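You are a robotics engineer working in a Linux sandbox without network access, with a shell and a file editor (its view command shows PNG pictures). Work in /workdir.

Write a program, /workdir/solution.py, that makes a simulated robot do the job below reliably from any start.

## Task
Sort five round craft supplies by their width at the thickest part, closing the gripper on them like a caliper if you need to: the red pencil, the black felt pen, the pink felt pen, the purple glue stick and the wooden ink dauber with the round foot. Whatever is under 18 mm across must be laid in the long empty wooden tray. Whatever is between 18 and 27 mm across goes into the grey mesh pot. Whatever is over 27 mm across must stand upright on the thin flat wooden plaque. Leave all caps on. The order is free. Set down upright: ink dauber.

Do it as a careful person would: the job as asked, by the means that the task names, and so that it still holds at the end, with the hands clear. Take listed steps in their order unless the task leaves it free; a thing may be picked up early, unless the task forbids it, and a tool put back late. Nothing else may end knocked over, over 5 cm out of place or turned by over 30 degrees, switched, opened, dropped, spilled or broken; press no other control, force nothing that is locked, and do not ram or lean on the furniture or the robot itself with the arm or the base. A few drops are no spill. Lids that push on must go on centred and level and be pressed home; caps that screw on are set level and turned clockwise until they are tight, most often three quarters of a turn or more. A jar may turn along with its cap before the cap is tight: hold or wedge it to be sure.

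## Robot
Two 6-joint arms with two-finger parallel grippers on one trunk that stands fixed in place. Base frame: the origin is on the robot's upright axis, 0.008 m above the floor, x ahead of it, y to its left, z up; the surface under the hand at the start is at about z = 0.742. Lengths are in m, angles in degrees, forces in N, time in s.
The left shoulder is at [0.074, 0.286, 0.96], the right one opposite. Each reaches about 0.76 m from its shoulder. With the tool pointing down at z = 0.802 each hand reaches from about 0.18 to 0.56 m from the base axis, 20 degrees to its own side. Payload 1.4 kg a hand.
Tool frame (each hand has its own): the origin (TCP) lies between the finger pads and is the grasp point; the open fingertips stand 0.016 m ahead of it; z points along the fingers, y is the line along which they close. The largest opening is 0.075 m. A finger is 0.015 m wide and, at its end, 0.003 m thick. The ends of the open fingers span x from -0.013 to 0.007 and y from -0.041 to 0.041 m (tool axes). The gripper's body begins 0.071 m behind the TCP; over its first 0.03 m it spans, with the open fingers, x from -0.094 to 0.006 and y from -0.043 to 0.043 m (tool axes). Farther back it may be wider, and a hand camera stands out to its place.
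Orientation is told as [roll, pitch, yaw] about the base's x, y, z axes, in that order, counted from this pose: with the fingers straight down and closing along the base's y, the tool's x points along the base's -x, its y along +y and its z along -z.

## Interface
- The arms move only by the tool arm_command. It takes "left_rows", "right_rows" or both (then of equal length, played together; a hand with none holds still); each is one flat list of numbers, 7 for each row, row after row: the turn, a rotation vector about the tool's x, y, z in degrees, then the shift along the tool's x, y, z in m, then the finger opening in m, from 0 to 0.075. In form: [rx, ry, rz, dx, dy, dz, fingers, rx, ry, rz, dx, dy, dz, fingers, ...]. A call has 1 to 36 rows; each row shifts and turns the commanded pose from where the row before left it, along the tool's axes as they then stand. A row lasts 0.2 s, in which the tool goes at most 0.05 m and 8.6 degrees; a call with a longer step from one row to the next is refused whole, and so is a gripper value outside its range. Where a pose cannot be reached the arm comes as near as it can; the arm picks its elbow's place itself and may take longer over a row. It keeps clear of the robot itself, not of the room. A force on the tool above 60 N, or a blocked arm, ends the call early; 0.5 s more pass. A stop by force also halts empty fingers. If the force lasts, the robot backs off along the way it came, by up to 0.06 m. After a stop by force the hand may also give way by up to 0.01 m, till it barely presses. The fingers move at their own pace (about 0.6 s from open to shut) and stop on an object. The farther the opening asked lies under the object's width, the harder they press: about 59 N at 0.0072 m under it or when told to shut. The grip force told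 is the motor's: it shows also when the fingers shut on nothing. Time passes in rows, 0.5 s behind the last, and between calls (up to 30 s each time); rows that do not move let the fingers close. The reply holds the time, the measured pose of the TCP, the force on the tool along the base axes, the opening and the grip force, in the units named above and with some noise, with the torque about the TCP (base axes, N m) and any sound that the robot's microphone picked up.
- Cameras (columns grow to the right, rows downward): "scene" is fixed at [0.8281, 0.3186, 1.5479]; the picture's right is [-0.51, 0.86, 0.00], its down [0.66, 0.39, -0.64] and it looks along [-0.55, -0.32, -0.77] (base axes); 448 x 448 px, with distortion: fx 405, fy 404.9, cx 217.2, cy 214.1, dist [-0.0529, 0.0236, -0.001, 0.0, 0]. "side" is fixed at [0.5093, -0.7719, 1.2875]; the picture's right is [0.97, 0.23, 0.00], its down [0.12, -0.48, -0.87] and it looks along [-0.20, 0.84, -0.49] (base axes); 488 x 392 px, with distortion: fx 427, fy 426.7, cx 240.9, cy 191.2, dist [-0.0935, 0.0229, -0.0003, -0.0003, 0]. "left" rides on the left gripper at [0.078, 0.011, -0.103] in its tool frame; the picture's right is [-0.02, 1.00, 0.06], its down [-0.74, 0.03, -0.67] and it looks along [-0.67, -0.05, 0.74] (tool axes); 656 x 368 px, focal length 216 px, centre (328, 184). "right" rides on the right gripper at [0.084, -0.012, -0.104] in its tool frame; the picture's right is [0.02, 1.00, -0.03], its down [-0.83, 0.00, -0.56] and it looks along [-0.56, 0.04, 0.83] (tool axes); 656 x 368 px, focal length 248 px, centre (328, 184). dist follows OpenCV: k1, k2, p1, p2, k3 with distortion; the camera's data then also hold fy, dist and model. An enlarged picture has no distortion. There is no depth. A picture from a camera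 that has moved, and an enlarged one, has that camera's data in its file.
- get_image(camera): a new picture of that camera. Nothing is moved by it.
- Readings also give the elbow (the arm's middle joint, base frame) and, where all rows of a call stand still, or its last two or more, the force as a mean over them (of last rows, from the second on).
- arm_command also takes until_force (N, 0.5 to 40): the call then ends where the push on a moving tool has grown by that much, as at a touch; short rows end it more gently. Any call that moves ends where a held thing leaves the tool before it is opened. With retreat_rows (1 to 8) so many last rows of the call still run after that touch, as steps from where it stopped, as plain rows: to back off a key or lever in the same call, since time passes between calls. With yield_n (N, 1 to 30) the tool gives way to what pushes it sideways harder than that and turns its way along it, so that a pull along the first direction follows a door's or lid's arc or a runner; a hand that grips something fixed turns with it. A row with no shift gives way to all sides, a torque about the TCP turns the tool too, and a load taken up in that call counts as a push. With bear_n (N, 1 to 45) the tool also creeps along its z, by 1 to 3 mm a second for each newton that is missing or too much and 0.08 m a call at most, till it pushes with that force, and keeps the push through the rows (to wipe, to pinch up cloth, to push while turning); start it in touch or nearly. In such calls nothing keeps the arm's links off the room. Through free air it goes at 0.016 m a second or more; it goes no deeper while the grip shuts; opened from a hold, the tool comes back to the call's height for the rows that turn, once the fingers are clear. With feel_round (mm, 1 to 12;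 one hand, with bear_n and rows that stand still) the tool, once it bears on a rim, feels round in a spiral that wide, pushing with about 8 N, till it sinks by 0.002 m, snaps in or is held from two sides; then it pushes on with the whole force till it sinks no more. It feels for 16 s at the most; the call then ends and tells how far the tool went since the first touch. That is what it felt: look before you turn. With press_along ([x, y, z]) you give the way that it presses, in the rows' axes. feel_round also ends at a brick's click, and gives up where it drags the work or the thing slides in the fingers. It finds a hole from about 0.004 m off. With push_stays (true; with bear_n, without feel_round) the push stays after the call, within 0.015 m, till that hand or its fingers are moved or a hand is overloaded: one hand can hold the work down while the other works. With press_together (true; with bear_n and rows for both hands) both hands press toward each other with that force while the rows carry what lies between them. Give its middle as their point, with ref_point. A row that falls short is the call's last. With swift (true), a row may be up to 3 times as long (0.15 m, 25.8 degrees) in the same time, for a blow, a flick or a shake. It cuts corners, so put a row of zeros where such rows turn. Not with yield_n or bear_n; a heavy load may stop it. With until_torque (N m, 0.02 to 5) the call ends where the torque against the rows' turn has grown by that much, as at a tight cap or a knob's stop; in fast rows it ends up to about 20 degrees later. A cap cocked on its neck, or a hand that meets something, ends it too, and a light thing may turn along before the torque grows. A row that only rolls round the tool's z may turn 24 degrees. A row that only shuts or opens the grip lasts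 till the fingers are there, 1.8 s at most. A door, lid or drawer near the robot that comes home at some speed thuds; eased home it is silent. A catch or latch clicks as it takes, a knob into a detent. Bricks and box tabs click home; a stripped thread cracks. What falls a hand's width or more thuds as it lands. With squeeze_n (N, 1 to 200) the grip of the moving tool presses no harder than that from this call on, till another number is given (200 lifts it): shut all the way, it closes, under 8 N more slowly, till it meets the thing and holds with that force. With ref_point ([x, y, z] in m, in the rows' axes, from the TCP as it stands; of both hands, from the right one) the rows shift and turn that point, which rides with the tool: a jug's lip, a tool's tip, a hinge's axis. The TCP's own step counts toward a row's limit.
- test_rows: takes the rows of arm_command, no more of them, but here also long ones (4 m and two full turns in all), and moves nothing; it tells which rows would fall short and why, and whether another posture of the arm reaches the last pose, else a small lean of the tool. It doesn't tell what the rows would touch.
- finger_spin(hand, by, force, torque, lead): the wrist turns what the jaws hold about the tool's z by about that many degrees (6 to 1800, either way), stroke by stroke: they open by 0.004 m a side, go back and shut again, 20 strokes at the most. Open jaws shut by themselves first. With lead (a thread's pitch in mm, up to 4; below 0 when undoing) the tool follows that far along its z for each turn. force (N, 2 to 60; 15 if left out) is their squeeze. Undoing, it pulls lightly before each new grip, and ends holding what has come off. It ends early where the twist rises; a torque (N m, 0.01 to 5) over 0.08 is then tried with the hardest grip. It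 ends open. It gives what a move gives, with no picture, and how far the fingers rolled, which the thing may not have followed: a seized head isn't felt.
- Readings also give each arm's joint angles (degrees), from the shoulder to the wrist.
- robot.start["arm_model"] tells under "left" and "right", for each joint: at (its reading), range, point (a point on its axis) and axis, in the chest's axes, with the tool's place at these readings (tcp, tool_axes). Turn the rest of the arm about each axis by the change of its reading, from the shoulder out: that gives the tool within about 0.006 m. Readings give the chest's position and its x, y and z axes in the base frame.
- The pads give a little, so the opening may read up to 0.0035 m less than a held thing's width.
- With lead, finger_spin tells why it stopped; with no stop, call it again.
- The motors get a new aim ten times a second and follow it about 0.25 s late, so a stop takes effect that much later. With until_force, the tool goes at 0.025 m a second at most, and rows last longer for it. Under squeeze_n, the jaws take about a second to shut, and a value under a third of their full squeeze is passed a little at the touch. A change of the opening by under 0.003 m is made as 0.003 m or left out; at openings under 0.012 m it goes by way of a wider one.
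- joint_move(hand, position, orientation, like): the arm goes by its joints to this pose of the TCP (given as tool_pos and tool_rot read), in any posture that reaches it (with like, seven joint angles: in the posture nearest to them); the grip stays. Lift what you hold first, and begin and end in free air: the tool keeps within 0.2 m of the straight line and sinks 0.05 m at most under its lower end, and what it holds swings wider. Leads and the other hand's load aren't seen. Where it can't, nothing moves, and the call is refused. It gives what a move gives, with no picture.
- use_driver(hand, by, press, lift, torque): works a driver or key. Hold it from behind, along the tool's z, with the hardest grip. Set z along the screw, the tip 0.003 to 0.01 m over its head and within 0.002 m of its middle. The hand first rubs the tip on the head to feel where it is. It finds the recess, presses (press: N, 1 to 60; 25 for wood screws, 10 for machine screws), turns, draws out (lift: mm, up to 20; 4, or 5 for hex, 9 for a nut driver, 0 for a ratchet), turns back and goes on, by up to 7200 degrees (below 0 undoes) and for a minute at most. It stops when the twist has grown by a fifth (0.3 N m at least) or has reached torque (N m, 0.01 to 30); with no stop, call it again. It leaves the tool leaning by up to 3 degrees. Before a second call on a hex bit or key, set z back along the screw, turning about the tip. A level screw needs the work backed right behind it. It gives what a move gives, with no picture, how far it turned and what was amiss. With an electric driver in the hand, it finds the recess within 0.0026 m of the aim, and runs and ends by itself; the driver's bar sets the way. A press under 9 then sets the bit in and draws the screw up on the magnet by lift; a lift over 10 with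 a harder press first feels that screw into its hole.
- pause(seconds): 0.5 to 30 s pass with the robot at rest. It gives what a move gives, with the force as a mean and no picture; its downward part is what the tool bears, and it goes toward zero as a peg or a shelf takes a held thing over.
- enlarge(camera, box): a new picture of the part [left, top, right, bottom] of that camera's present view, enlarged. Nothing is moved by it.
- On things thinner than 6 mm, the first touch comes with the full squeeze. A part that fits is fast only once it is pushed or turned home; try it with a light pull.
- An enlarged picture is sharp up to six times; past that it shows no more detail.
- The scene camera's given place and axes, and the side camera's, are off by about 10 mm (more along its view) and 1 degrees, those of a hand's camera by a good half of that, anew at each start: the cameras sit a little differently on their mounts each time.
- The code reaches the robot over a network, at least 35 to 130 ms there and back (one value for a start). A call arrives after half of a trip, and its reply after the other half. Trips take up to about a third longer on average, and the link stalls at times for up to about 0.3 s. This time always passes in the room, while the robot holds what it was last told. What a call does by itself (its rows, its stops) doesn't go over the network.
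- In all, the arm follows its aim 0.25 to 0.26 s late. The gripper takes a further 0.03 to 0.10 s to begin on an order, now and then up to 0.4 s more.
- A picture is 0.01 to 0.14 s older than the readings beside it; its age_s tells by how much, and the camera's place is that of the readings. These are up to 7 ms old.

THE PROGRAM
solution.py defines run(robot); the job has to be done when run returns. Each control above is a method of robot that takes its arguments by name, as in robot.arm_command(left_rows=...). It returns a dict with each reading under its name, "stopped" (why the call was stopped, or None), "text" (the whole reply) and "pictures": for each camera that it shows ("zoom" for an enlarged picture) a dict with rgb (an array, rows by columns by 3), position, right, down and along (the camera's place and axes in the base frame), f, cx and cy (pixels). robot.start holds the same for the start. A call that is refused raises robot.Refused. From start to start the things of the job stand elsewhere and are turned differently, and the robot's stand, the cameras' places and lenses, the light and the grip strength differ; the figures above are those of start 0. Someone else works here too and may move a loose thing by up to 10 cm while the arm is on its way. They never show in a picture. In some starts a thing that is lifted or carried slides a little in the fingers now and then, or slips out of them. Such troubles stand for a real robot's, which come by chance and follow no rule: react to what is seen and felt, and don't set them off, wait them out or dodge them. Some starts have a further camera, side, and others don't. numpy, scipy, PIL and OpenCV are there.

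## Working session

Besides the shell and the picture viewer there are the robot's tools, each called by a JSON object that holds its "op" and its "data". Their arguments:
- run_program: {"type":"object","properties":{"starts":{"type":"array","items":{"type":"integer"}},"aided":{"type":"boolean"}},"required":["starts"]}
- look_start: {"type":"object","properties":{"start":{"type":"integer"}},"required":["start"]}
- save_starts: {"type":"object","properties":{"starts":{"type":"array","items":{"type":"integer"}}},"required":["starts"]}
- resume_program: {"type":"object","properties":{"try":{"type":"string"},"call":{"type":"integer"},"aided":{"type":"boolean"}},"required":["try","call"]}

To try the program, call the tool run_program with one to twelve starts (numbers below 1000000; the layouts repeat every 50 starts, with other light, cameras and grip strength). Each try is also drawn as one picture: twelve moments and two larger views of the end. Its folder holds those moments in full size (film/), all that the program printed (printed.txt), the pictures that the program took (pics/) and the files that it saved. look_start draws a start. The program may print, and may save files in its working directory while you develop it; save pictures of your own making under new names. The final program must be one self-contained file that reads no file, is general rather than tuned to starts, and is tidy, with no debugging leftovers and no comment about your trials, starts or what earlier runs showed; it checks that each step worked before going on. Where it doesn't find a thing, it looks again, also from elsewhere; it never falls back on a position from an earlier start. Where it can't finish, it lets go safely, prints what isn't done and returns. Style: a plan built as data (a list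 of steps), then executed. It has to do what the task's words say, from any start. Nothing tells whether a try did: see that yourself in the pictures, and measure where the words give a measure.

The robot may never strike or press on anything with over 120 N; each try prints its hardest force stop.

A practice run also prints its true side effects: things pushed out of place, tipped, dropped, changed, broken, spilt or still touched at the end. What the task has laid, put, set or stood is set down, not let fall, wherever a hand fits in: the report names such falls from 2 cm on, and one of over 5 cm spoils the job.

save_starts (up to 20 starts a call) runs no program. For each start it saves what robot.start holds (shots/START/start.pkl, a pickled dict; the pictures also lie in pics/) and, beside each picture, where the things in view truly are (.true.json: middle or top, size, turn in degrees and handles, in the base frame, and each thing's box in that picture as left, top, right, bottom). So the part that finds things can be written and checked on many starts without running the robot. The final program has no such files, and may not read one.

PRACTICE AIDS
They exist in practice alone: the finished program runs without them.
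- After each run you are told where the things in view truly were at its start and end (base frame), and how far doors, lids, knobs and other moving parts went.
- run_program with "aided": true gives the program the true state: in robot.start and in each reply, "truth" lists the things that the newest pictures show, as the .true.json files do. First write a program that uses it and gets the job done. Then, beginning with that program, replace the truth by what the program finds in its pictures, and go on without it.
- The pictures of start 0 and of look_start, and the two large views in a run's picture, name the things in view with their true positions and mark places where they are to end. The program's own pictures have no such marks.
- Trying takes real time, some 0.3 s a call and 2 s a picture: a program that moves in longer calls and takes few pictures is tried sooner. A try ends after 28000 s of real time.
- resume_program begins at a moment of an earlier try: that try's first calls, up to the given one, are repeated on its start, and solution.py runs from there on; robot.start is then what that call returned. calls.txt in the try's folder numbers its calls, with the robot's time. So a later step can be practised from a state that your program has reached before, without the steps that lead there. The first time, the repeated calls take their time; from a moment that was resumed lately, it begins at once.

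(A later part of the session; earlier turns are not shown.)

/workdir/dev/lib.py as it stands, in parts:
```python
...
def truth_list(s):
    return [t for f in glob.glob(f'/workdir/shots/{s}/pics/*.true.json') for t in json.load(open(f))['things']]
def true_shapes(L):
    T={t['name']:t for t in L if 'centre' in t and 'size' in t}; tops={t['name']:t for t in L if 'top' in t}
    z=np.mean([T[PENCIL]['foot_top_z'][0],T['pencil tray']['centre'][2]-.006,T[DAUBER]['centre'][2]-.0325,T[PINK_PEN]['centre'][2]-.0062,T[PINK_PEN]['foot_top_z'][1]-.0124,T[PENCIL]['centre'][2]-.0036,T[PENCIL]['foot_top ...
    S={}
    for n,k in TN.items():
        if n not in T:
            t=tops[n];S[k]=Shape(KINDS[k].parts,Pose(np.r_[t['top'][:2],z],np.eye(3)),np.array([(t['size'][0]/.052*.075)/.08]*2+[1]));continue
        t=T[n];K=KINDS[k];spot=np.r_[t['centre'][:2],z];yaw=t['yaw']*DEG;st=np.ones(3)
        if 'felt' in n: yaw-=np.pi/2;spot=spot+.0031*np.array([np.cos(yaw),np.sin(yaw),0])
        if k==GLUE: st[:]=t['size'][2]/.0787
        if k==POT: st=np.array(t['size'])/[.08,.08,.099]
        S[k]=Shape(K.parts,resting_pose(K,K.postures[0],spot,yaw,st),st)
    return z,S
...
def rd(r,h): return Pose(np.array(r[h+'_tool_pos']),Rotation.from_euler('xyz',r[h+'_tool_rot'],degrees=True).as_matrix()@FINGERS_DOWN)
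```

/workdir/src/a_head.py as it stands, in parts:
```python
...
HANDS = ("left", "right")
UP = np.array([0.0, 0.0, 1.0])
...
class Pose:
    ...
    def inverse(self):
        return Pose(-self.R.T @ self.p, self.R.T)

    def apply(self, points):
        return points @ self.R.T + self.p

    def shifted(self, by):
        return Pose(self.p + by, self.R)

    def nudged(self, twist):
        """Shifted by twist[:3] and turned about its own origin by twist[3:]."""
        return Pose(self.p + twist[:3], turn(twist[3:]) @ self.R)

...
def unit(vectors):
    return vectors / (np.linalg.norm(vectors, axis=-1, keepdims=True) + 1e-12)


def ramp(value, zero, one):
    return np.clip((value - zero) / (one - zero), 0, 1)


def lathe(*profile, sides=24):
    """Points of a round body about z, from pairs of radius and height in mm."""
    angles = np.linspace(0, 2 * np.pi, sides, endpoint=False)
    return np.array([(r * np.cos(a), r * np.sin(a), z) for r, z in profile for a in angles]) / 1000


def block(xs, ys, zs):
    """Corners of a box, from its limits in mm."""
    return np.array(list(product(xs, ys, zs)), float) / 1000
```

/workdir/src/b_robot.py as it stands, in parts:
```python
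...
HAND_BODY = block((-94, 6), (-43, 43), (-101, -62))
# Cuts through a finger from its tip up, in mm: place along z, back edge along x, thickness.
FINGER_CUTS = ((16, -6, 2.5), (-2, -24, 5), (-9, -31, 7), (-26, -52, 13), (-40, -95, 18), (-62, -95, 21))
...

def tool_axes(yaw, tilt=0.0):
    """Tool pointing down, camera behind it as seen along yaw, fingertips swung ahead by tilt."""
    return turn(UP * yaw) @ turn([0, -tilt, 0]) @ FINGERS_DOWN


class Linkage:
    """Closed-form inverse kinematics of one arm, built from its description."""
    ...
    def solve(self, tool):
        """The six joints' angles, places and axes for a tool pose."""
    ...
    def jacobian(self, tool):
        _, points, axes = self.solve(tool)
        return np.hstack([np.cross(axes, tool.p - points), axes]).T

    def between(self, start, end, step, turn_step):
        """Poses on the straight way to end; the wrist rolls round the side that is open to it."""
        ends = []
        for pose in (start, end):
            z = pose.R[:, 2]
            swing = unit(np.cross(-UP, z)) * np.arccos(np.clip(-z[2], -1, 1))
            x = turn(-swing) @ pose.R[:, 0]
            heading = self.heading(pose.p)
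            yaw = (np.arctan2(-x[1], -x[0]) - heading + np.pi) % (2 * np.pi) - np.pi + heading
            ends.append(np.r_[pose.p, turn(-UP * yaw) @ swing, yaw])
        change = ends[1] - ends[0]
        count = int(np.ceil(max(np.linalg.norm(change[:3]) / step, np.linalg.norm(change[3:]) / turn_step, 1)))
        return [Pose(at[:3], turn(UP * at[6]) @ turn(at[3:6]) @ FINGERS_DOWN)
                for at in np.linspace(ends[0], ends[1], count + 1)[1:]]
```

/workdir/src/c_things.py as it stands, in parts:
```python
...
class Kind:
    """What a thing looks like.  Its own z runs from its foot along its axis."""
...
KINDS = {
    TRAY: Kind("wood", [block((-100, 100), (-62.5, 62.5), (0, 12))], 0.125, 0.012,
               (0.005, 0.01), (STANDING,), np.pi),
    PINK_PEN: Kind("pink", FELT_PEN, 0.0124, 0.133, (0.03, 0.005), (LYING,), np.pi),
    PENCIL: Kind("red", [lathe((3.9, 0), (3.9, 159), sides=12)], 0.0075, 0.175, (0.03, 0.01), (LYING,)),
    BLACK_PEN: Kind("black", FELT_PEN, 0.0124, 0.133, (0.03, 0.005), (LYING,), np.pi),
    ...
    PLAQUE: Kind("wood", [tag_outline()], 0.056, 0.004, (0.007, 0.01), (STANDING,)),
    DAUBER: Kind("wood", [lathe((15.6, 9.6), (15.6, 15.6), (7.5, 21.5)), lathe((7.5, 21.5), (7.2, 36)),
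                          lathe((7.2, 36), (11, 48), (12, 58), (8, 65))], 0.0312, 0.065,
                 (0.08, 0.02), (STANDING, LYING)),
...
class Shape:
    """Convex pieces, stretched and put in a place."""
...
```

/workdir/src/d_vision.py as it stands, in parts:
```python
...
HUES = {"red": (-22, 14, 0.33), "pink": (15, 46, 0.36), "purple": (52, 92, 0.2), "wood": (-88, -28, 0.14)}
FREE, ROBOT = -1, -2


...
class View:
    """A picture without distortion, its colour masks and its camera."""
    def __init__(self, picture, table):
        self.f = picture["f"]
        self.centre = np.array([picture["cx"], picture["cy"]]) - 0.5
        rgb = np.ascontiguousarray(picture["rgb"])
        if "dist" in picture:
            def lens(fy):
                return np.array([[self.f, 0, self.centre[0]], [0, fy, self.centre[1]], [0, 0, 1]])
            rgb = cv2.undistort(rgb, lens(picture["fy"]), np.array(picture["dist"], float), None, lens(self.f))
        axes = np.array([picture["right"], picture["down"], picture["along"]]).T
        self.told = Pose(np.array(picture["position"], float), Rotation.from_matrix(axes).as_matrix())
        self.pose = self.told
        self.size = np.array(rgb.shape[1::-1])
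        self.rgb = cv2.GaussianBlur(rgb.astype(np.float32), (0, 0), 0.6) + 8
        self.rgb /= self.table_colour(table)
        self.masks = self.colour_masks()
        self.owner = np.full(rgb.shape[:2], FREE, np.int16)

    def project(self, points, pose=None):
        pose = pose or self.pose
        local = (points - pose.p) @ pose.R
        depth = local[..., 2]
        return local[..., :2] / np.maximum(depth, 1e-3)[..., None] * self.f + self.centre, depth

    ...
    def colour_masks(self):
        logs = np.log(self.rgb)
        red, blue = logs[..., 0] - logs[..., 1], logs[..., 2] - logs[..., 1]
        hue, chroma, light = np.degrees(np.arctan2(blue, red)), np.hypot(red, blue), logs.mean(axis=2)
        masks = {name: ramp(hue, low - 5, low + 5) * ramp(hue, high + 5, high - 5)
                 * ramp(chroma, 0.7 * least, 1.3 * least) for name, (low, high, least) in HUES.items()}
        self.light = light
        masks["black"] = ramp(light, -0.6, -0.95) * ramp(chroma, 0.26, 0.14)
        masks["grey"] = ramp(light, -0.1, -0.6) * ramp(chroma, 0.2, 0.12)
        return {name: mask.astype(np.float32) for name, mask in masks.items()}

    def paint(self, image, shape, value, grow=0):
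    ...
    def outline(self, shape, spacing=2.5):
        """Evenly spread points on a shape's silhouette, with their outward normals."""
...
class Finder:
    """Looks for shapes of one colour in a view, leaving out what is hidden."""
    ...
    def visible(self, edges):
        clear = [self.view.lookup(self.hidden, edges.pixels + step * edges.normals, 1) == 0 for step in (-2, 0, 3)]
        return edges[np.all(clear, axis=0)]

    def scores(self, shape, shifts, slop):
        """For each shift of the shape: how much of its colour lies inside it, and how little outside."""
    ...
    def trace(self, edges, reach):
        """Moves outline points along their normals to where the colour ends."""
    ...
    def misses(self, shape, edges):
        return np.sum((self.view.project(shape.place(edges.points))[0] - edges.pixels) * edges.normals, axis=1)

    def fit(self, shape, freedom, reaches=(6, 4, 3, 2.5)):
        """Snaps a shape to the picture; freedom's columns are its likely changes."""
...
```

View /workdir/dev/a.png

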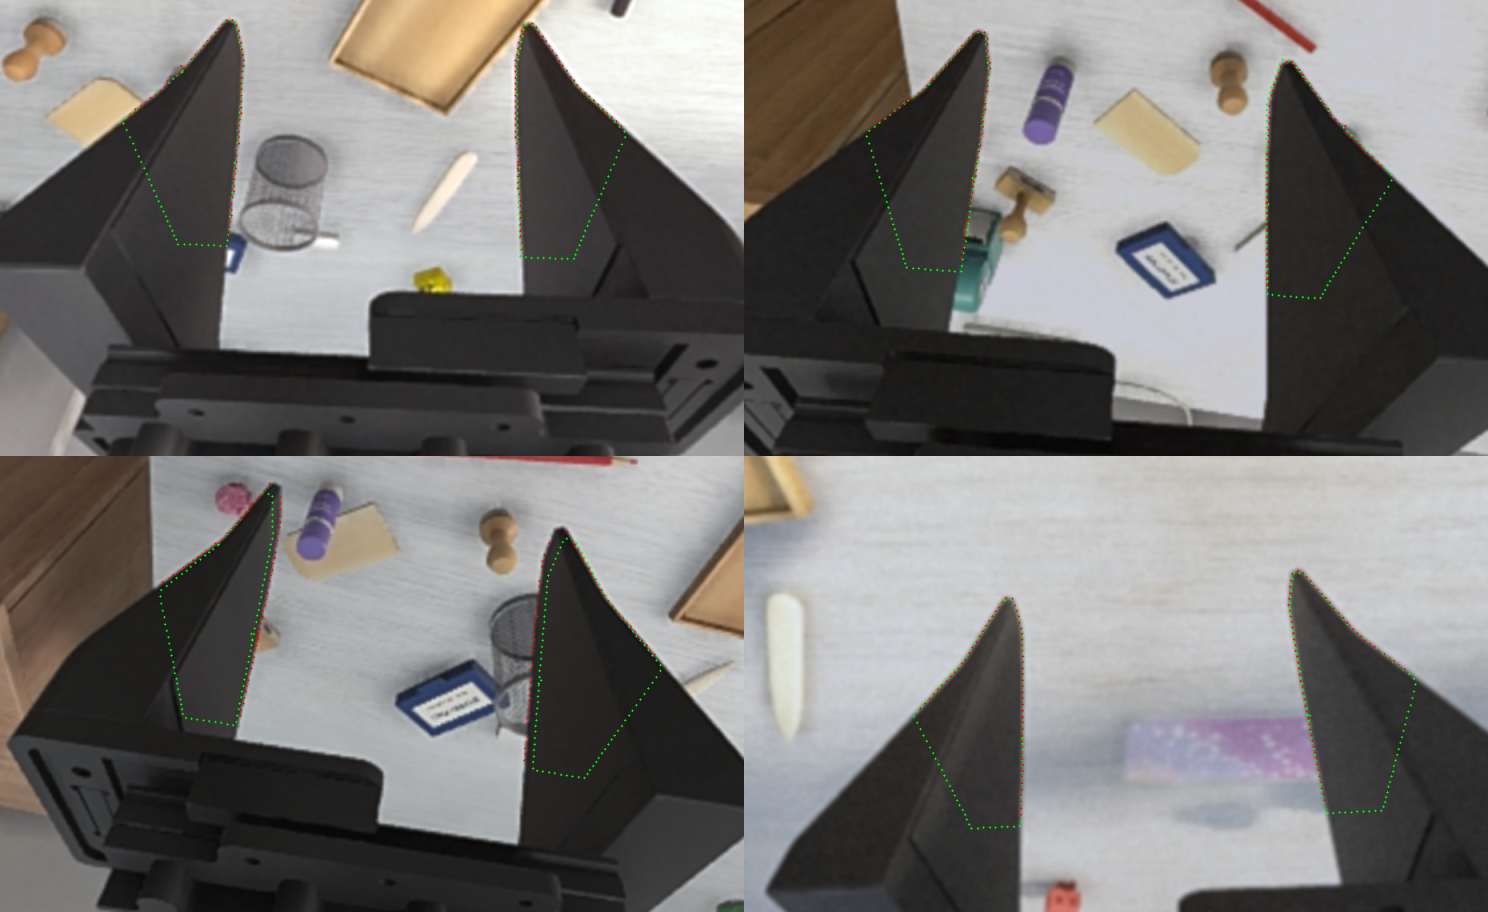

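```bash
cd /workdir; cat > dev/fingers.py <<'E'
exec(open('/workdir/dev/lib.py').read())
V=[];m=0
for s in range(35):
    st=pickle.load(open(f'shots/{s}/start.pkl','rb'))
    for h in HANDS:
        v=View(st['pictures'][h],.75);v.pose=rd(st,h).inverse()@v.told;V.append((v,m,.075));v.masks={'black':v.masks['black']}
        if s in(1,3,34):
            for l in pickle.load(open(f'runs/005_start{s}/log.pkl','rb'))[1::2]:
                if h in l['pictures']:
                    w=View(l['pictures'][h],.75);w.pose=v.pose;w.masks={'black':w.masks['black']};V.append((w,m,l[h+'_grip_width']))
        m+=1
def parts(x,op):
    P=[]
    for side in(-1,1):
        i=op*500+x[8]
        cuts=[block((b,x[0]),(side*i,side*(i+t)),(z,)) for z,b,t in((x[9],x[1],x[2]),(x[3],x[4],x[5]),(-26,x[6],x[7]))]
        P+=[np.vstack(p) for p in zip(cuts,cuts[1:])]
    return P
g=np.mgrid[-.016:.0161:.002,-.016:.0161:.002,-.009:.01:.003].reshape(3,-1).T
x=np.array([5,-8,2.7,-8,-27,6.8,-42,13.4,1.,16]);n=len(x);off=np.full((m,3),np.nan)
def sd(v,P,o,e):
    d=[]
    for p in P:
        u=v.project(p+o/1000)[0];r=cv2.convexHull(u.astype('f4'),returnPoints=False)[:,0];s_=u[np.roll(r,-1)]-u[r];n=unit(np.c_[s_[:,1],-s_[:,0]])
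        d.append((e.pixels@n.T-(n*u[r]).sum(1)).max(1))
    return np.min(d,0)
for it in range(10):
    H=np.diag(np.r_[np.ones(n)*1e-3,np.ones(3*m)/16]);b=np.r_[np.zeros(n),np.nan_to_num(off).ravel()/16];rr=[]
    for v,i,op in V:
        F=Finder(v,'black',np.zeros(v.rgb.shape[:2],'u1'));sh=Shape(parts(x,op),Pose(np.zeros(3),np.eye(3)))
        if np.isnan(off[i,0]): off[i]=g[F.scores(sh,g,.002).argmax()]*1000
        sh.pose.p=off[i]/1000; e=v.outline(sh);e=F.visible(e[e.points[:,2]>-.024]);e=F.trace(e,5 if it<4 else 3)
        r=sd(v,parts(x,op),off[i],e);J=np.array([sd(v,parts(x+d[:n],op),off[i]+d[n:],e)-r for d in np.eye(n+3)*.01]).T/.01
        w=1/(1+(r/.7)**2);I=np.r_[:n,n+3*i:n+3*i+3];H[np.ix_(I,I)]+=J.T*w@J;b[I]+=J.T*w@r;rr.append(np.median(abs(r)))
    d=-np.linalg.solve(H,b);x=x+d[:n];off+=d[n:].reshape(-1,3)
    if it>6: print(x,np.percentile(rr,[50,90,100])*10,off.mean(0),off.std(0),abs(off).max(0))
pickle.dump(off,open('dev/mounts.pkl','wb'))
E
time python3 dev/fingers.py
```

```text
[  6.4  -6.4   2.5 -11.4 -26.1   7.2 -34.8  13.    0.4  15.1] [2.4 3.9 4.8] [ 0.   0.2 -0. ] [4.7 2.9 5.7] [11.1  8.  13.6]
[  6.4  -6.4   2.5 -11.5 -26.2   7.2 -34.8  13.    0.4  15.1] [2.3 3.8 4.9] [ 0.   0.2 -0. ] [4.7 2.9 5.7] [11.1  8.  13.6]
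[  6.4  -6.4   2.4 -11.6 -26.3   7.2 -34.8  13.    0.4  15.1] [2.3 3.8 4.8] [ 0.   0.2 -0. ] [4.7 2.9 5.7] [11.1  8.  13.6]
real	0m9.551s
user	0m8.981s
sys	0m0.752s
```

```bash
cd /workdir; python3 - <<'E'
import re
s=open('src/b_robot.py').read()
a=s.index('# Cuts through');b=s.index('def tool_axes')
s=s[:a]+'''BALL = unit(np.array([way for way in product((-1.0, 0.0, 1.0), repeat=3) if any(way)]))
# Cuts through a finger from its tip up, in mm: place along z, back edge along x, thickness.
FINGER_BOUNDS = ((16, -6.4, 2.5), (-9, -31, 7), (-26, -52, 13), (-40, -95, 18), (-62, -95, 21))
FINGER_OUTLINE = ((15.7, -6.4, 2.4), (-11, -26.3, 7.2), (-25.4, -34.8, 13))


def finger_parts(opening, cuts=FINGER_BOUNDS):
    """Convex pieces of both fingers in the tool frame."""
    inner, parts = opening * 500 + 0.4, []
    for side in (-1, 1):
        corners = [block((back, 6.4), (side * inner, side * (inner + thick)), (z,)) for z, back, thick in cuts]
        parts += [np.vstack(pair) for pair in zip(corners, corners[1:])]
    return parts


def capsule(start, end, radius):
    return np.vstack([centre + radius * BALL for centre in np.linspace(start, end, 4)])


'''+s[b:]
s=s.replace('''    def between(''','''    def links(self, tool):
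        """Convex pieces that enclose the arm."""
        _, (_, shoulder, elbow, wrist, knuckle, _), axes = self.solve(tool)
        return [capsule(shoulder - 0.12 * UP, shoulder, 0.045), capsule(shoulder, elbow, 0.045),
                capsule(elbow + 0.04 * UP, wrist, 0.055), capsule(wrist, knuckle + 0.07 * axes[5], 0.038),
                capsule(knuckle, knuckle + 0.06 * axes[4], 0.04)]

    def between(''')
open('src/b_robot.py','w').write(s)
s=open('src/d_vision.py').read()
s=s.replace("        self.light = light\n","        masks[\"dark wood\"] = masks[\"wood\"] * ramp(chroma - 0.4 * light, 0.2, 0.65)\n").replace("FREE, ROBOT = -1, -2\n","").replace("        self.owner = np.full(rgb.shape[:2], FREE, np.int16)\n","")
open('src/d_vision.py','w').write(s)
s=open('src/c_things.py').read()
s=s.replace('''DAUBER: Kind("wood", [lathe((15.6, 9.6), (15.6, 15.6), (7.5, 21.5)), lathe((7.5, 21.5), (7.2, 36)),
                          lathe''','''DAUBER: Kind("dark wood", [lathe((15.6, 9.6), (15.6, 15.6), (7.5, 21.5)), lathe((7.5, 21.5), (7.2, 36)),
                               lathe''')
open('src/c_things.py','w').write(s)
E
cat > dev/err.py <<'E'
exec(open('/workdir/dev/lib.py').read())
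from scipy.optimize import least_squares
off=pickle.load(open('dev/mounts.pkl','rb'))
OUT={}
for s in (1,3,34):
  log=pickle.load(open(f'runs/005_start{s}/log.pkl','rb'));st=log[0];z,S=true_shapes(truth_list(s))
  for hi,h in enumerate(HANDS):
    K=Linkage(st['arm_model'][h],np.array(st['chest position']));v=View(st['pictures'][h],z);mount=rd(st,h).inverse()@v.told
    tm=Pose(mount.p-off[2*s+hi]/1000+[0,0,.0006],mount.R);D=[]
    for l in log:
        if h not in l['pictures']: continue
        v=View(l['pictures'][h],z);read=v.told@mount.inverse();tw=np.zeros(6)
        for ps in range(3):
            tool=read.nudged(tw);v.pose=tool@tm
            H=np.zeros(v.rgb.shape[:2],'u1');v.paint(H,Shape(finger_parts(l[h+'_grip_width'])+[HAND_BODY],tool),1,3);M={}
            for n,sh in S.items():
                F=Finder(v,KINDS[n].colour,H);s2=sh
                if ps==0:
                    g=np.mgrid[-.04:.041:.003,-.04:.041:.003,0:1].reshape(3,-1).T;s2=Shape(sh.parts,sh.pose.shifted(g[F.scores(sh,g,.003).argmax()]),sh.stretch)
                fr=np.diag([.01,.01,.01,.06,.06,.1,.005,.005]) if ps==0 else np.diag([.003,.003,.001,.01,.01,.02,.005,.005])
                m=F.fit(s2,fr)
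                if m.quality>.55 and m.shown>.3: M[n]=m
            def res(tw):
                v.pose=read.nudged(tw)@tm
                return np.concatenate([F.misses(S[n],m.edges)*np.sqrt(min(1,30/len(m.edges))) for n,m in M.items()]+[tw/[.03,.03,.03,.2,.2,.2]])
            r=least_squares(res,tw,loss='soft_l1');tw=r.x
        C=np.linalg.inv(r.jac.T@r.jac)
        D.append((read,tw,C,{n:m.edges for n,m in M.items()},l[h+'_force'],l[h+'_torque']))
        if s==1: print(h,np.degrees(K.solve(read)[0]).round(),tw[:3]*1000,np.degrees(tw[3:]),np.sqrt(np.diag(C))[:3].max().round(4),np.median(abs(r.fun)).round(2),' '.join(f'{n[:3]}{m.quality*100:.0f}' for n,m in M.items()))
    OUT[s,h]=(D,mount,tm,v.f)
pickle.dump(OUT,open('dev/err.pkl','wb'))
E
time python3 dev/err.py
```

```text
left [ -0. -85.  74.  11.   0.   0.] [ 0.2 -1.3  6.2] [ 3.  -0.7 -1.9] 0.0015 0.18 tra98 pla79 pot99 red95 pin83 bla96 glu93 ink89
left [-32. -57.  68.  -2. -11. -51.] [ 3.2  1.7 -3.1] [ 2.2 -2.2 -2. ] 0.0005 0.13 tra81 pla72 pot96 red98 pin100 bla97 glu95 ink90
left [-33. -52.  50.   8. -12. -64.] [ 1.8  0.7 -3.6] [ 2.7 -2.4 -1.9] 0.0007 0.16 tra95 pla63 pot95 red96 pin100 bla100 glu96 ink92
left [-26. -68.  79. -28.  14. -38.] [ 5.5  2.1 -0.6] [ 2.4 -0.9 -2.2] 0.0015 0.2 pla85 pot93 ink98
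left [-46. -51.  52.  -1.   0.  -2.] [ 5.4 -1.5  1.1] [ 2.2 -2.2 -1.9] 0.0012 0.14 pla74 pot97 red96 pin92 ink86
left [-47. -49.  50.  -1.   0.  -2.] [ 6.1 -0.2  0.6] [ 1.8 -2.  -2. ] 0.0011 0.14 pla73 pot100 red98 pin97 ink85
left [-15. -84.  97. -13.   0. -31.] [0.8 0.5 1.2] [ 2.9 -1.3 -1.8] 0.0006 0.15 tra81 pla72 pot97 red100 pin82 bla100 ink95
left [-28. -63.  71.  -9.  23. -88.] [ 6.  -2.4 10. ] [ 2.  -0.1 -0.6] 0.0228 0.04 bla100
left [-14. -82. 100. -38.  10. -23.] [2.4 0.8 0.6] [ 2.6 -0.5 -1.1] 0.0012 0.23 tra100 pla85 pot94
left [  4. -76.  87.  -8. -14. -80.] [-1.  -4.  -2.3] [ 4.   0.3 -1.8] 0.0037 0.09 tra72 bla100
left [  4. -75.  85.  -8. -14. -80.] [ 7.5  2.6 -4.3] [ 2.3  2.1 -1.3] 0.0036 0.1 tra83 bla100
right [ 24. -86.  75.  11.   0.  24.] [ 0.8 -9.3 -2.2] [-4.7  1.1  1.4] 0.0014 0.16 tra92 pla83 red94 pin98 bla100 glu97 ink100
right [ 18. -64.  63.   2.  23. -92.] [ 0.3 -6.8 -3.8] [-3.8  1.8  1. ] 0.001 0.18 tra96 pot97 red97 pin95 bla82 ink92
right [ 17. -54.  48. -13.  13. -33.] [ 0.2 -4.  -4.5] [-4.6  2.5  0.4] 0.0006 0.31 tra95 pla74 pot96 bla95 ink98
right [  1. -85. 101. -16.  -0.  63.] [-0.4 -2.3 -0.6] [-3.5  4.1  1.5] 0.0008 0.24 pla62 glu93 ink100
right [ 29. -67.  65.   1.   0.  63.] [ 5.  -9.7 -5. ] [-5.6  1.4  1. ] 0.0016 0.2 pla80 pot93 red96 ink100
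right [ 28. -65.  63.   2.   0.  61.] [ 4.6 -8.2 -4.6] [-5.5  1.7  1.3] 0.0015 0.22 pla76 pot90 red97 ink100
right [ 19. -83.  86. -21.  14. -36.] [ 1.4 -6.5 -6.4] [-4.4  2.1  0.7] 0.0006 0.19 tra95 pla72 pot100 red100 pin97 bla98 glu93 ink93
right [ 55. -64.  68.  -4.   0. -64.] [ 10.1 -15.3  -2.8] [-5.  -1.   1.1] 0.0011 0.24 tra89 pot91 red100 pin100
right [ 16. -90.  99. -24.  16. -44.] [ 0.9 -6.2 -5.8] [-4.2  2.2  0.7] 0.0006 0.19 tra96 pla74 pot100 red92 pin94 bla94 glu96 ink87
right [ 32. -62.  58.   4.  -0.  76.] [  5.5 -12.5  -6.6] [-5.7  1.3  1.1] 0.0013 0.18 pla72 pot96 red96 glu95 ink100
right [ 33. -59.  52.   6.  -0.  77.] [  5.8 -12.8  -6.5] [-5.6  1.3  1.2] 0.0013 0.21 pla68 pot91 red95 glu92 ink100
right [ 16. -66.  71.  -4.  -0.  20.] [ 4.  -4.   0.5] [-4.7  3.   1.3] 0.0011 0.22 pla83 pot98 red95 glu94 ink100
right [ 18. -58.  62.  -5.   0.   7.] [ 2.9 -7.7 -1.1] [-4.2  1.8  1.1] 0.0005 0.3 tra97 pla71 pot96 red98 pin90 glu96 ink100
right [ 65. -56.  59.   6. -11. -48.] [ 16.2 -14.3  -0.2] [-4.8 -1.4  1.9] 0.0013 0.18 tra88 pot98 red100 pin100
right [ 19. -85.  96. -21. -21.  65.] [ 2.2 -7.6 -0.9] [-4.6  3.4  1.1] 0.0008 0.16 pla71 glu97 ink100
right [ 19. -84.  96. -21. -21.  65.] [ 2.1 -7.5 -1.3] [-4.6  3.4  1.1] 0.0008 0.16 pla73 glu95 ink100
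right [ 32. -82.  88.  -7.  23. -88.] [  3.2 -14.   -4. ] [-4.4  0.9  0.6] 0.0011 0.2 tra94 pot94 red100 pin99
right [ 12. -44.  42.   1.  -0.  40.] [-0.9 -3.1 -1.8] [-4.5  3.   1.7] 0.0005 0.27 pla71 pot92 glu95 ink100
right [ 48. -57.  52.   6.   0.  71.] [  9.  -16.2  -8.4] [-5.7 -0.5  1.5] 0.0012 0.17 tra90 pla68 pot90 red95 pin100 glu90
right [ 28. -72.  82. -33.  -4.   9.] [ 4.2 -8.9 -7.1] [-5.2  2.1  0.2] 0.0004 0.35 tra97 pla73 pot95 glu94 ink97
right [ 27. -72.  82. -33.  -4.   8.] [ 3.6 -8.3 -6.9] [-5.2  2.1  0.2] 0.0004 0.33 tra93 pla70 pot95 glu91 ink93
right [ 43. -50.  43.   7.   0. -37.] [  9.5 -12.9  -3.3] [-4.8  0.4  1.4] 0.0008 0.27 tra80 pla60 pot98 red100 pin98 ink100
right [ 56. -56.  51.   5.   0. -91.] [  7.  -12.4  -1.8] [-6.1 -1.3  1.3] 0.0017 0.22 tra94 red100 pin100 bla100
real	0m13.843s
user	0m13.935s
sys	0m0.099s
```

```bash
cd /workdir; sed -i "s/        if k==GLUE: st/        if k==PLAQUE: yaw+=np.pi\n        if k==GLUE: st/" dev/lib.py; python3 dev/err.py | head -4
cat > dev/err2.py <<'E'
exec(open('/workdir/dev/lib.py').read())
OUT=pickle.load(open('dev/err.pkl','rb'))
for (s,h),(D,mount,tm,f) in OUT.items():
    st=pickle.load(open(f'shots/{s}/start.pkl','rb'));K=Linkage(st['arm_model'][h],np.array(st['chest position']))
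    if h=='left' or s==3: continue
    for read,tw,C,M,F,T in D:
        J=K.jacobian(read);Ji=np.linalg.inv(J);a,P,ax=K.solve(read)
        com=[(P[1]+P[2])/2,(P[2]+P[3])/2,P[4],read.apply(np.array([-.04,0,-.1]))];ms=[1.2,.9,.7,.7];fr=[1,2,3,5]
        tau=[sum(np.cross(c-P[i],-UP*9.8*m)@ax[i] for c,m,k in zip(com,ms,fr) if k>=i) for i in range(6)]
        print(s,h[0],np.degrees(a).round(),np.degrees(Ji@tw),'tau',np.array(tau)[1:5],'fr',np.sign(J.T@np.r_[F,T]).astype(int))
E
python3 dev/err2.py
```

```text
left [ -0. -85.  74.  11.   0.   0.] [ 0.2 -1.2  5.9] [ 3.  -0.7 -1.9] 0.0015 0.17 tra98 pla81 pot99 red95 pin82 bla96 glu93 ink92
left [-32. -57.  68.  -2. -11. -51.] [ 3.3  1.8 -3.1] [ 2.2 -2.2 -2. ] 0.0005 0.13 tra81 pla83 pot96 red98 pin100 bla97 glu95 ink90
left [-33. -52.  50.   8. -12. -64.] [ 1.9  0.7 -3.6] [ 2.7 -2.3 -1.9] 0.0007 0.16 tra95 pla86 pot95 red96 pin100 bla100 glu96 ink92
left [-26. -68.  79. -28.  14. -38.] [ 5.2  2.1 -0.6] [ 2.4 -1.  -2.1] 0.0014 0.2 pla98 pot93 ink98
1 r [ 24. -86.  75.  11.   0.  24.] [ 0.6  2.1 -1.6  2.5 -3.9 -0.8] tau [ 5.   4.5 -0.  -0. ] fr [ 1  1  1 -1  1  1]
1 r [ 18. -64.  63.   2.  23. -92.] [ 0.4  2.8 -3.4  3.8 -3.1 -0.6] tau [ 7.8  4.6 -0.  -0.1] fr [1 1 1 1 1 1]
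1 r [ 17. -54.  48. -13.  13. -33.] [ 0.9  4.4 -6.8  6.4 -3.6 -0.8] tau [ 9.4  5.   0.5 -0.1] fr [1 1 1 1 1 1]
1 r [  1. -85. 101. -16.  -0.  63.] [ 1.7  3.8 -4.1  4.5 -3.4  0.2] tau [ 5.1  4.4 -0.  -0. ] fr [ 1 -1 -1 -1  1  1]
1 r [ 29. -67.  65.   1.   0.  63.] [ 0.2  4.4 -5.5  5.3 -4.1 -0.8] tau [ 7.5  4.6 -0.  -0. ] fr [ 1  1  1  1  1 -1]
1 r [ 28. -65.  63.   2.   0.  61.] [ 0.5  4.5 -5.9  5.5 -4.1 -0.8] tau [ 7.7  4.6 -0.  -0. ] fr [ 1  1  1  1  1 -1]
1 r [ 19. -83.  86. -21.  14. -36.] [ 0.6  3.1 -2.9  3.6 -3.3 -1.1] tau [ 6.   5.   0.4 -0.1] fr [ 1 -1 -1 -1  1 -1]
1 r [ 55. -64.  68.  -4.   0. -64.] [-0.9  1.8 -1.2  2.9 -3.7 -2. ] tau [ 7.8  4.6 -0.   0. ] fr [-1  1  1  1  1  1]
1 r [ 16. -90.  99. -24.  16. -44.] [ 0.7  3.1 -2.4  2.9 -3.3 -0.9] tau [ 4.8  4.9  0.4 -0.1] fr [ 1 -1 -1 -1  1 -1]
1 r [ 32. -62.  58.   4.  -0.  76.] [-0.2  4.1 -5.1  5.2 -4.2 -1.3] tau [ 8.1  4.6  0.  -0. ] fr [ 1  1  1  1 -1 -1]
1 r [ 33. -59.  52.   6.  -0.  77.] [-0.2  4.3 -5.7  5.5 -4.1 -1.4] tau [ 8.4  4.6  0.  -0. ] fr [ 1  1  1  1 -1 -1]
1 r [ 16. -66.  71.  -4.  -0.  20.] [ 1.   4.8 -6.4  5.8 -3.6 -0.3] tau [ 7.5  4.5 -0.  -0. ] fr [ 1 -1 -1 -1  1  1]
1 r [ 18. -58.  62.  -5.   0.   7.] [ 0.3  3.3 -4.5  4.2 -3.4 -0.8] tau [ 8.6  4.5 -0.  -0. ] fr [1 1 1 1 1 1]
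1 r [ 65. -56.  59.   6. -11. -48.] [-1.5  1.6 -0.7  2.4 -3.8 -2.8] tau [ 8.5  4.3 -0.2  0.1] fr [-1 -1  1  1  1  1]
1 r [ 19. -85.  96. -21. -21.  65.] [ 0.4  4.1 -4.4  4.6 -3.2 -1.1] tau [5.4 4.7 0.2 0.1] fr [ 1  1  1  1  1 -1]
1 r [ 19. -84.  96. -21. -21.  65.] [ 0.4  4.1 -4.3  4.5 -3.2 -1.1] tau [5.4 4.7 0.2 0.1] fr [-1  1  1  1 -1 -1]
1 r [ 32. -82.  88.  -7.  23. -88.] [-0.7  2.1 -1.9  3.4 -3.3 -1.4] tau [ 5.7  4.6  0.  -0.2] fr [1 1 1 1 1 1]
1 r [ 12. -44.  42.   1.  -0.  40.] [ 1.2  5.  -8.3  7.1 -3.9 -0.6] tau [10.   4.6 -0.  -0. ] fr [ 1  1  1  1 -1 -1]
1 r [ 48. -57.  52.   6.   0.  71.] [-0.7  3.1 -3.5  4.3 -4.2 -2.2] tau [ 8.6  4.5 -0.  -0. ] fr [ 1  1  1  1  1 -1]
1 r [ 28. -72.  82. -33.  -4.   9.] [ 0.1  3.8 -4.2  4.6 -3.3 -1.5] tau [7.4 5.  0.5 0. ] fr [-1 -1 -1 -1 -1  1]
1 r [ 27. -72.  82. -33.  -4.   8.] [ 0.2  3.9 -4.4  4.8 -3.3 -1.4] tau [7.4 5.  0.5 0. ] fr [1 1 1 1 1 1]
1 r [ 43. -50.  43.   7.   0. -37.] [-0.6  3.7 -4.6  4.6 -3.4 -2. ] tau [ 9.3  4.5 -0.   0. ] fr [-1  1  1  1  1  1]
1 r [ 56. -56.  51.   5.   0. -91.] [ 0.   2.9 -3.4  4.8 -4.5 -1.2] tau [ 8.8  4.5 -0.   0. ] fr [ 1 -1 -1 -1 -1 -1]
34 r [ -0. -63.  78. -16.  -0.  -0.] [-0.6 -5.4  6.4 -6.7  0.5  1.8] tau [ 7.8  4.4 -0.   0. ] fr [ 1 -1  1  1  1  1]
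34 r [ 25. -63.  65.  -2.   0.  50.] [ 0.4 -6.5  8.5 -8.5  1.   2.8] tau [ 7.9  4.6 -0.  -0. ] fr [ 1  1  1  1  1 -1]
34 r [ 50. -70.  79.  -8.   0. -15.] [ 2.4 -3.9  4.2 -5.8  0.6  4.7] tau [ 7.   4.5 -0.   0. ] fr [-1 -1 -1 -1 -1 -1]
34 r [  7. -82.  89. -28.  -6.  14.] [-0.  -5.8  5.3 -5.4  0.9  2.1] tau [6.1 5.1 0.5 0. ] fr [ 1  1  1  1  1 -1]
34 r [ 44. -47.  43.   1. -22.  80.] [ 1.4 -6.1  9.7 -9.2  0.6  3.7] tau [9.8 4.7 0.1 0.1] fr [-1  1  1  1  1 -1]
34 r [ 45. -43.  36.   4. -22.  82.] [ 1.  -6.  10.  -9.7  0.9  3.3] tau [10.1  4.6  0.1  0.1] fr [-1  1  1  1  1 -1]
34 r [ 50. -47.  43.   3.  -0.  65.] [  1.8  -6.8  11.2 -10.8   0.3   4. ] tau [ 9.7  4.6 -0.  -0. ] fr [ 1  1  1  1 -1 -1]
34 r [ 53. -40.  33.   7.  -0.  29.] [ 1.2 -5.2  9.4 -9.8  0.7  3.6] tau [10.3  4.5 -0.  -0. ] fr [ 1  1  1  1  1 -1]
34 r [  9. -84.  99. -15.  -0.  43.] [ 0.  -5.6  4.7 -5.2  0.5  2.3] tau [ 5.2  4.4 -0.  -0. ] fr [ 1 -1 -1 -1  1  1]
34 r [  3. -63.  73. -10.  -0.  79.] [-0.6 -7.1  9.5 -9.4  0.7  1.4] tau [ 7.9  4.5  0.  -0. ] fr [ 1  1  1  1  1 -1]
34 r [  3. -64.  77. -12.  -0.  80.] [-0.9 -6.9  9.  -9.1  0.9  1.5] tau [ 7.7  4.4 -0.  -0. ] fr [-1 -1 -1 -1  1  1]
34 r [ 47. -39.  30.   0. -21.  69.] [  1.   -6.1  10.8 -10.3   0.8   3.1] tau [10.5  4.7  0.2  0.1] fr [-1  1  1  1 -1 -1]
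34 r [ 13. -73.  89.  -1.  -2.  -8.] [ 0.1 -7.1  6.1 -5.5  0.1  2.7] tau [ 6.2  4.  -0.4  0. ] fr [ 1 -1 -1 -1  1  1]
34 r [ 66. -53.  56.   2. -13. -64.] [ 2.8  2.1 -5.2  1.1  0.9  5.7] tau [ 8.9  4.4 -0.2  0.1] fr [-1  1  1  1  1  1]
34 r [ 17. -68.  77. -20. -20.  62.] [ 1.3 -3.3  3.  -3.9 -0.1  4.3] tau [7.6 4.8 0.3 0.1] fr [-1  1  1  1 -1 -1]
34 r [ 22. -65.  73. -17. -21.  67.] [ 0.5 -6.4  8.4 -8.6  0.7  2.5] tau [7.9 4.7 0.2 0.1] fr [-1  1  1  1 -1 -1]
34 r [ 14. -67.  69. -22.  -8.  20.] [ 1.8 -2.8  1.8 -2.9 -1.2  4.5] tau [8.  5.1 0.5 0.1] fr [-1  1  1  1 -1  1]
34 r [  3. -61.  64.   6.   9.  42.] [-0.2 -5.8  7.6 -8.1  0.4  1.9] tau [ 8.   4.3 -0.3 -0.1] fr [-1 -1 -1  1  1 -1]
34 r [  2. -62.  59.  -3.  22. -76.] [-0.2 -6.3  8.3 -7.4  0.1  1.7] tau [ 8.3  4.7  0.1 -0.1] fr [1 1 1 1 1 1]
34 r [ 46. -47.  44. -17. -13.  32.] [-0.1 -6.1  9.2 -8.4  3.   0.6] tau [10.2  5.   0.5  0.1] fr [-1  1  1  1  1 -1]
34 r [ 45. -48.  48. -19. -13.  32.] [ 1.6 -6.3  9.9 -9.1  0.5  3.4] tau [10.   5.   0.4  0.1] fr [-1 -1 -1 -1 -1  1]
34 r [ 31. -98. 109. -11.   0. -78.] [ 2.8 -5.3  3.2 -3.5  0.2  4.9] tau [3.5 4.5 0.  0. ] fr [ 1 -1 -1 -1  1 -1]
34 r [ 17. -84.  95. -11.   0. -13.] [ 0.6 -5.4  4.8 -5.3  0.8  2.5] tau [ 5.2  4.5 -0.   0. ] fr [1 1 1 1 1 1]
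```

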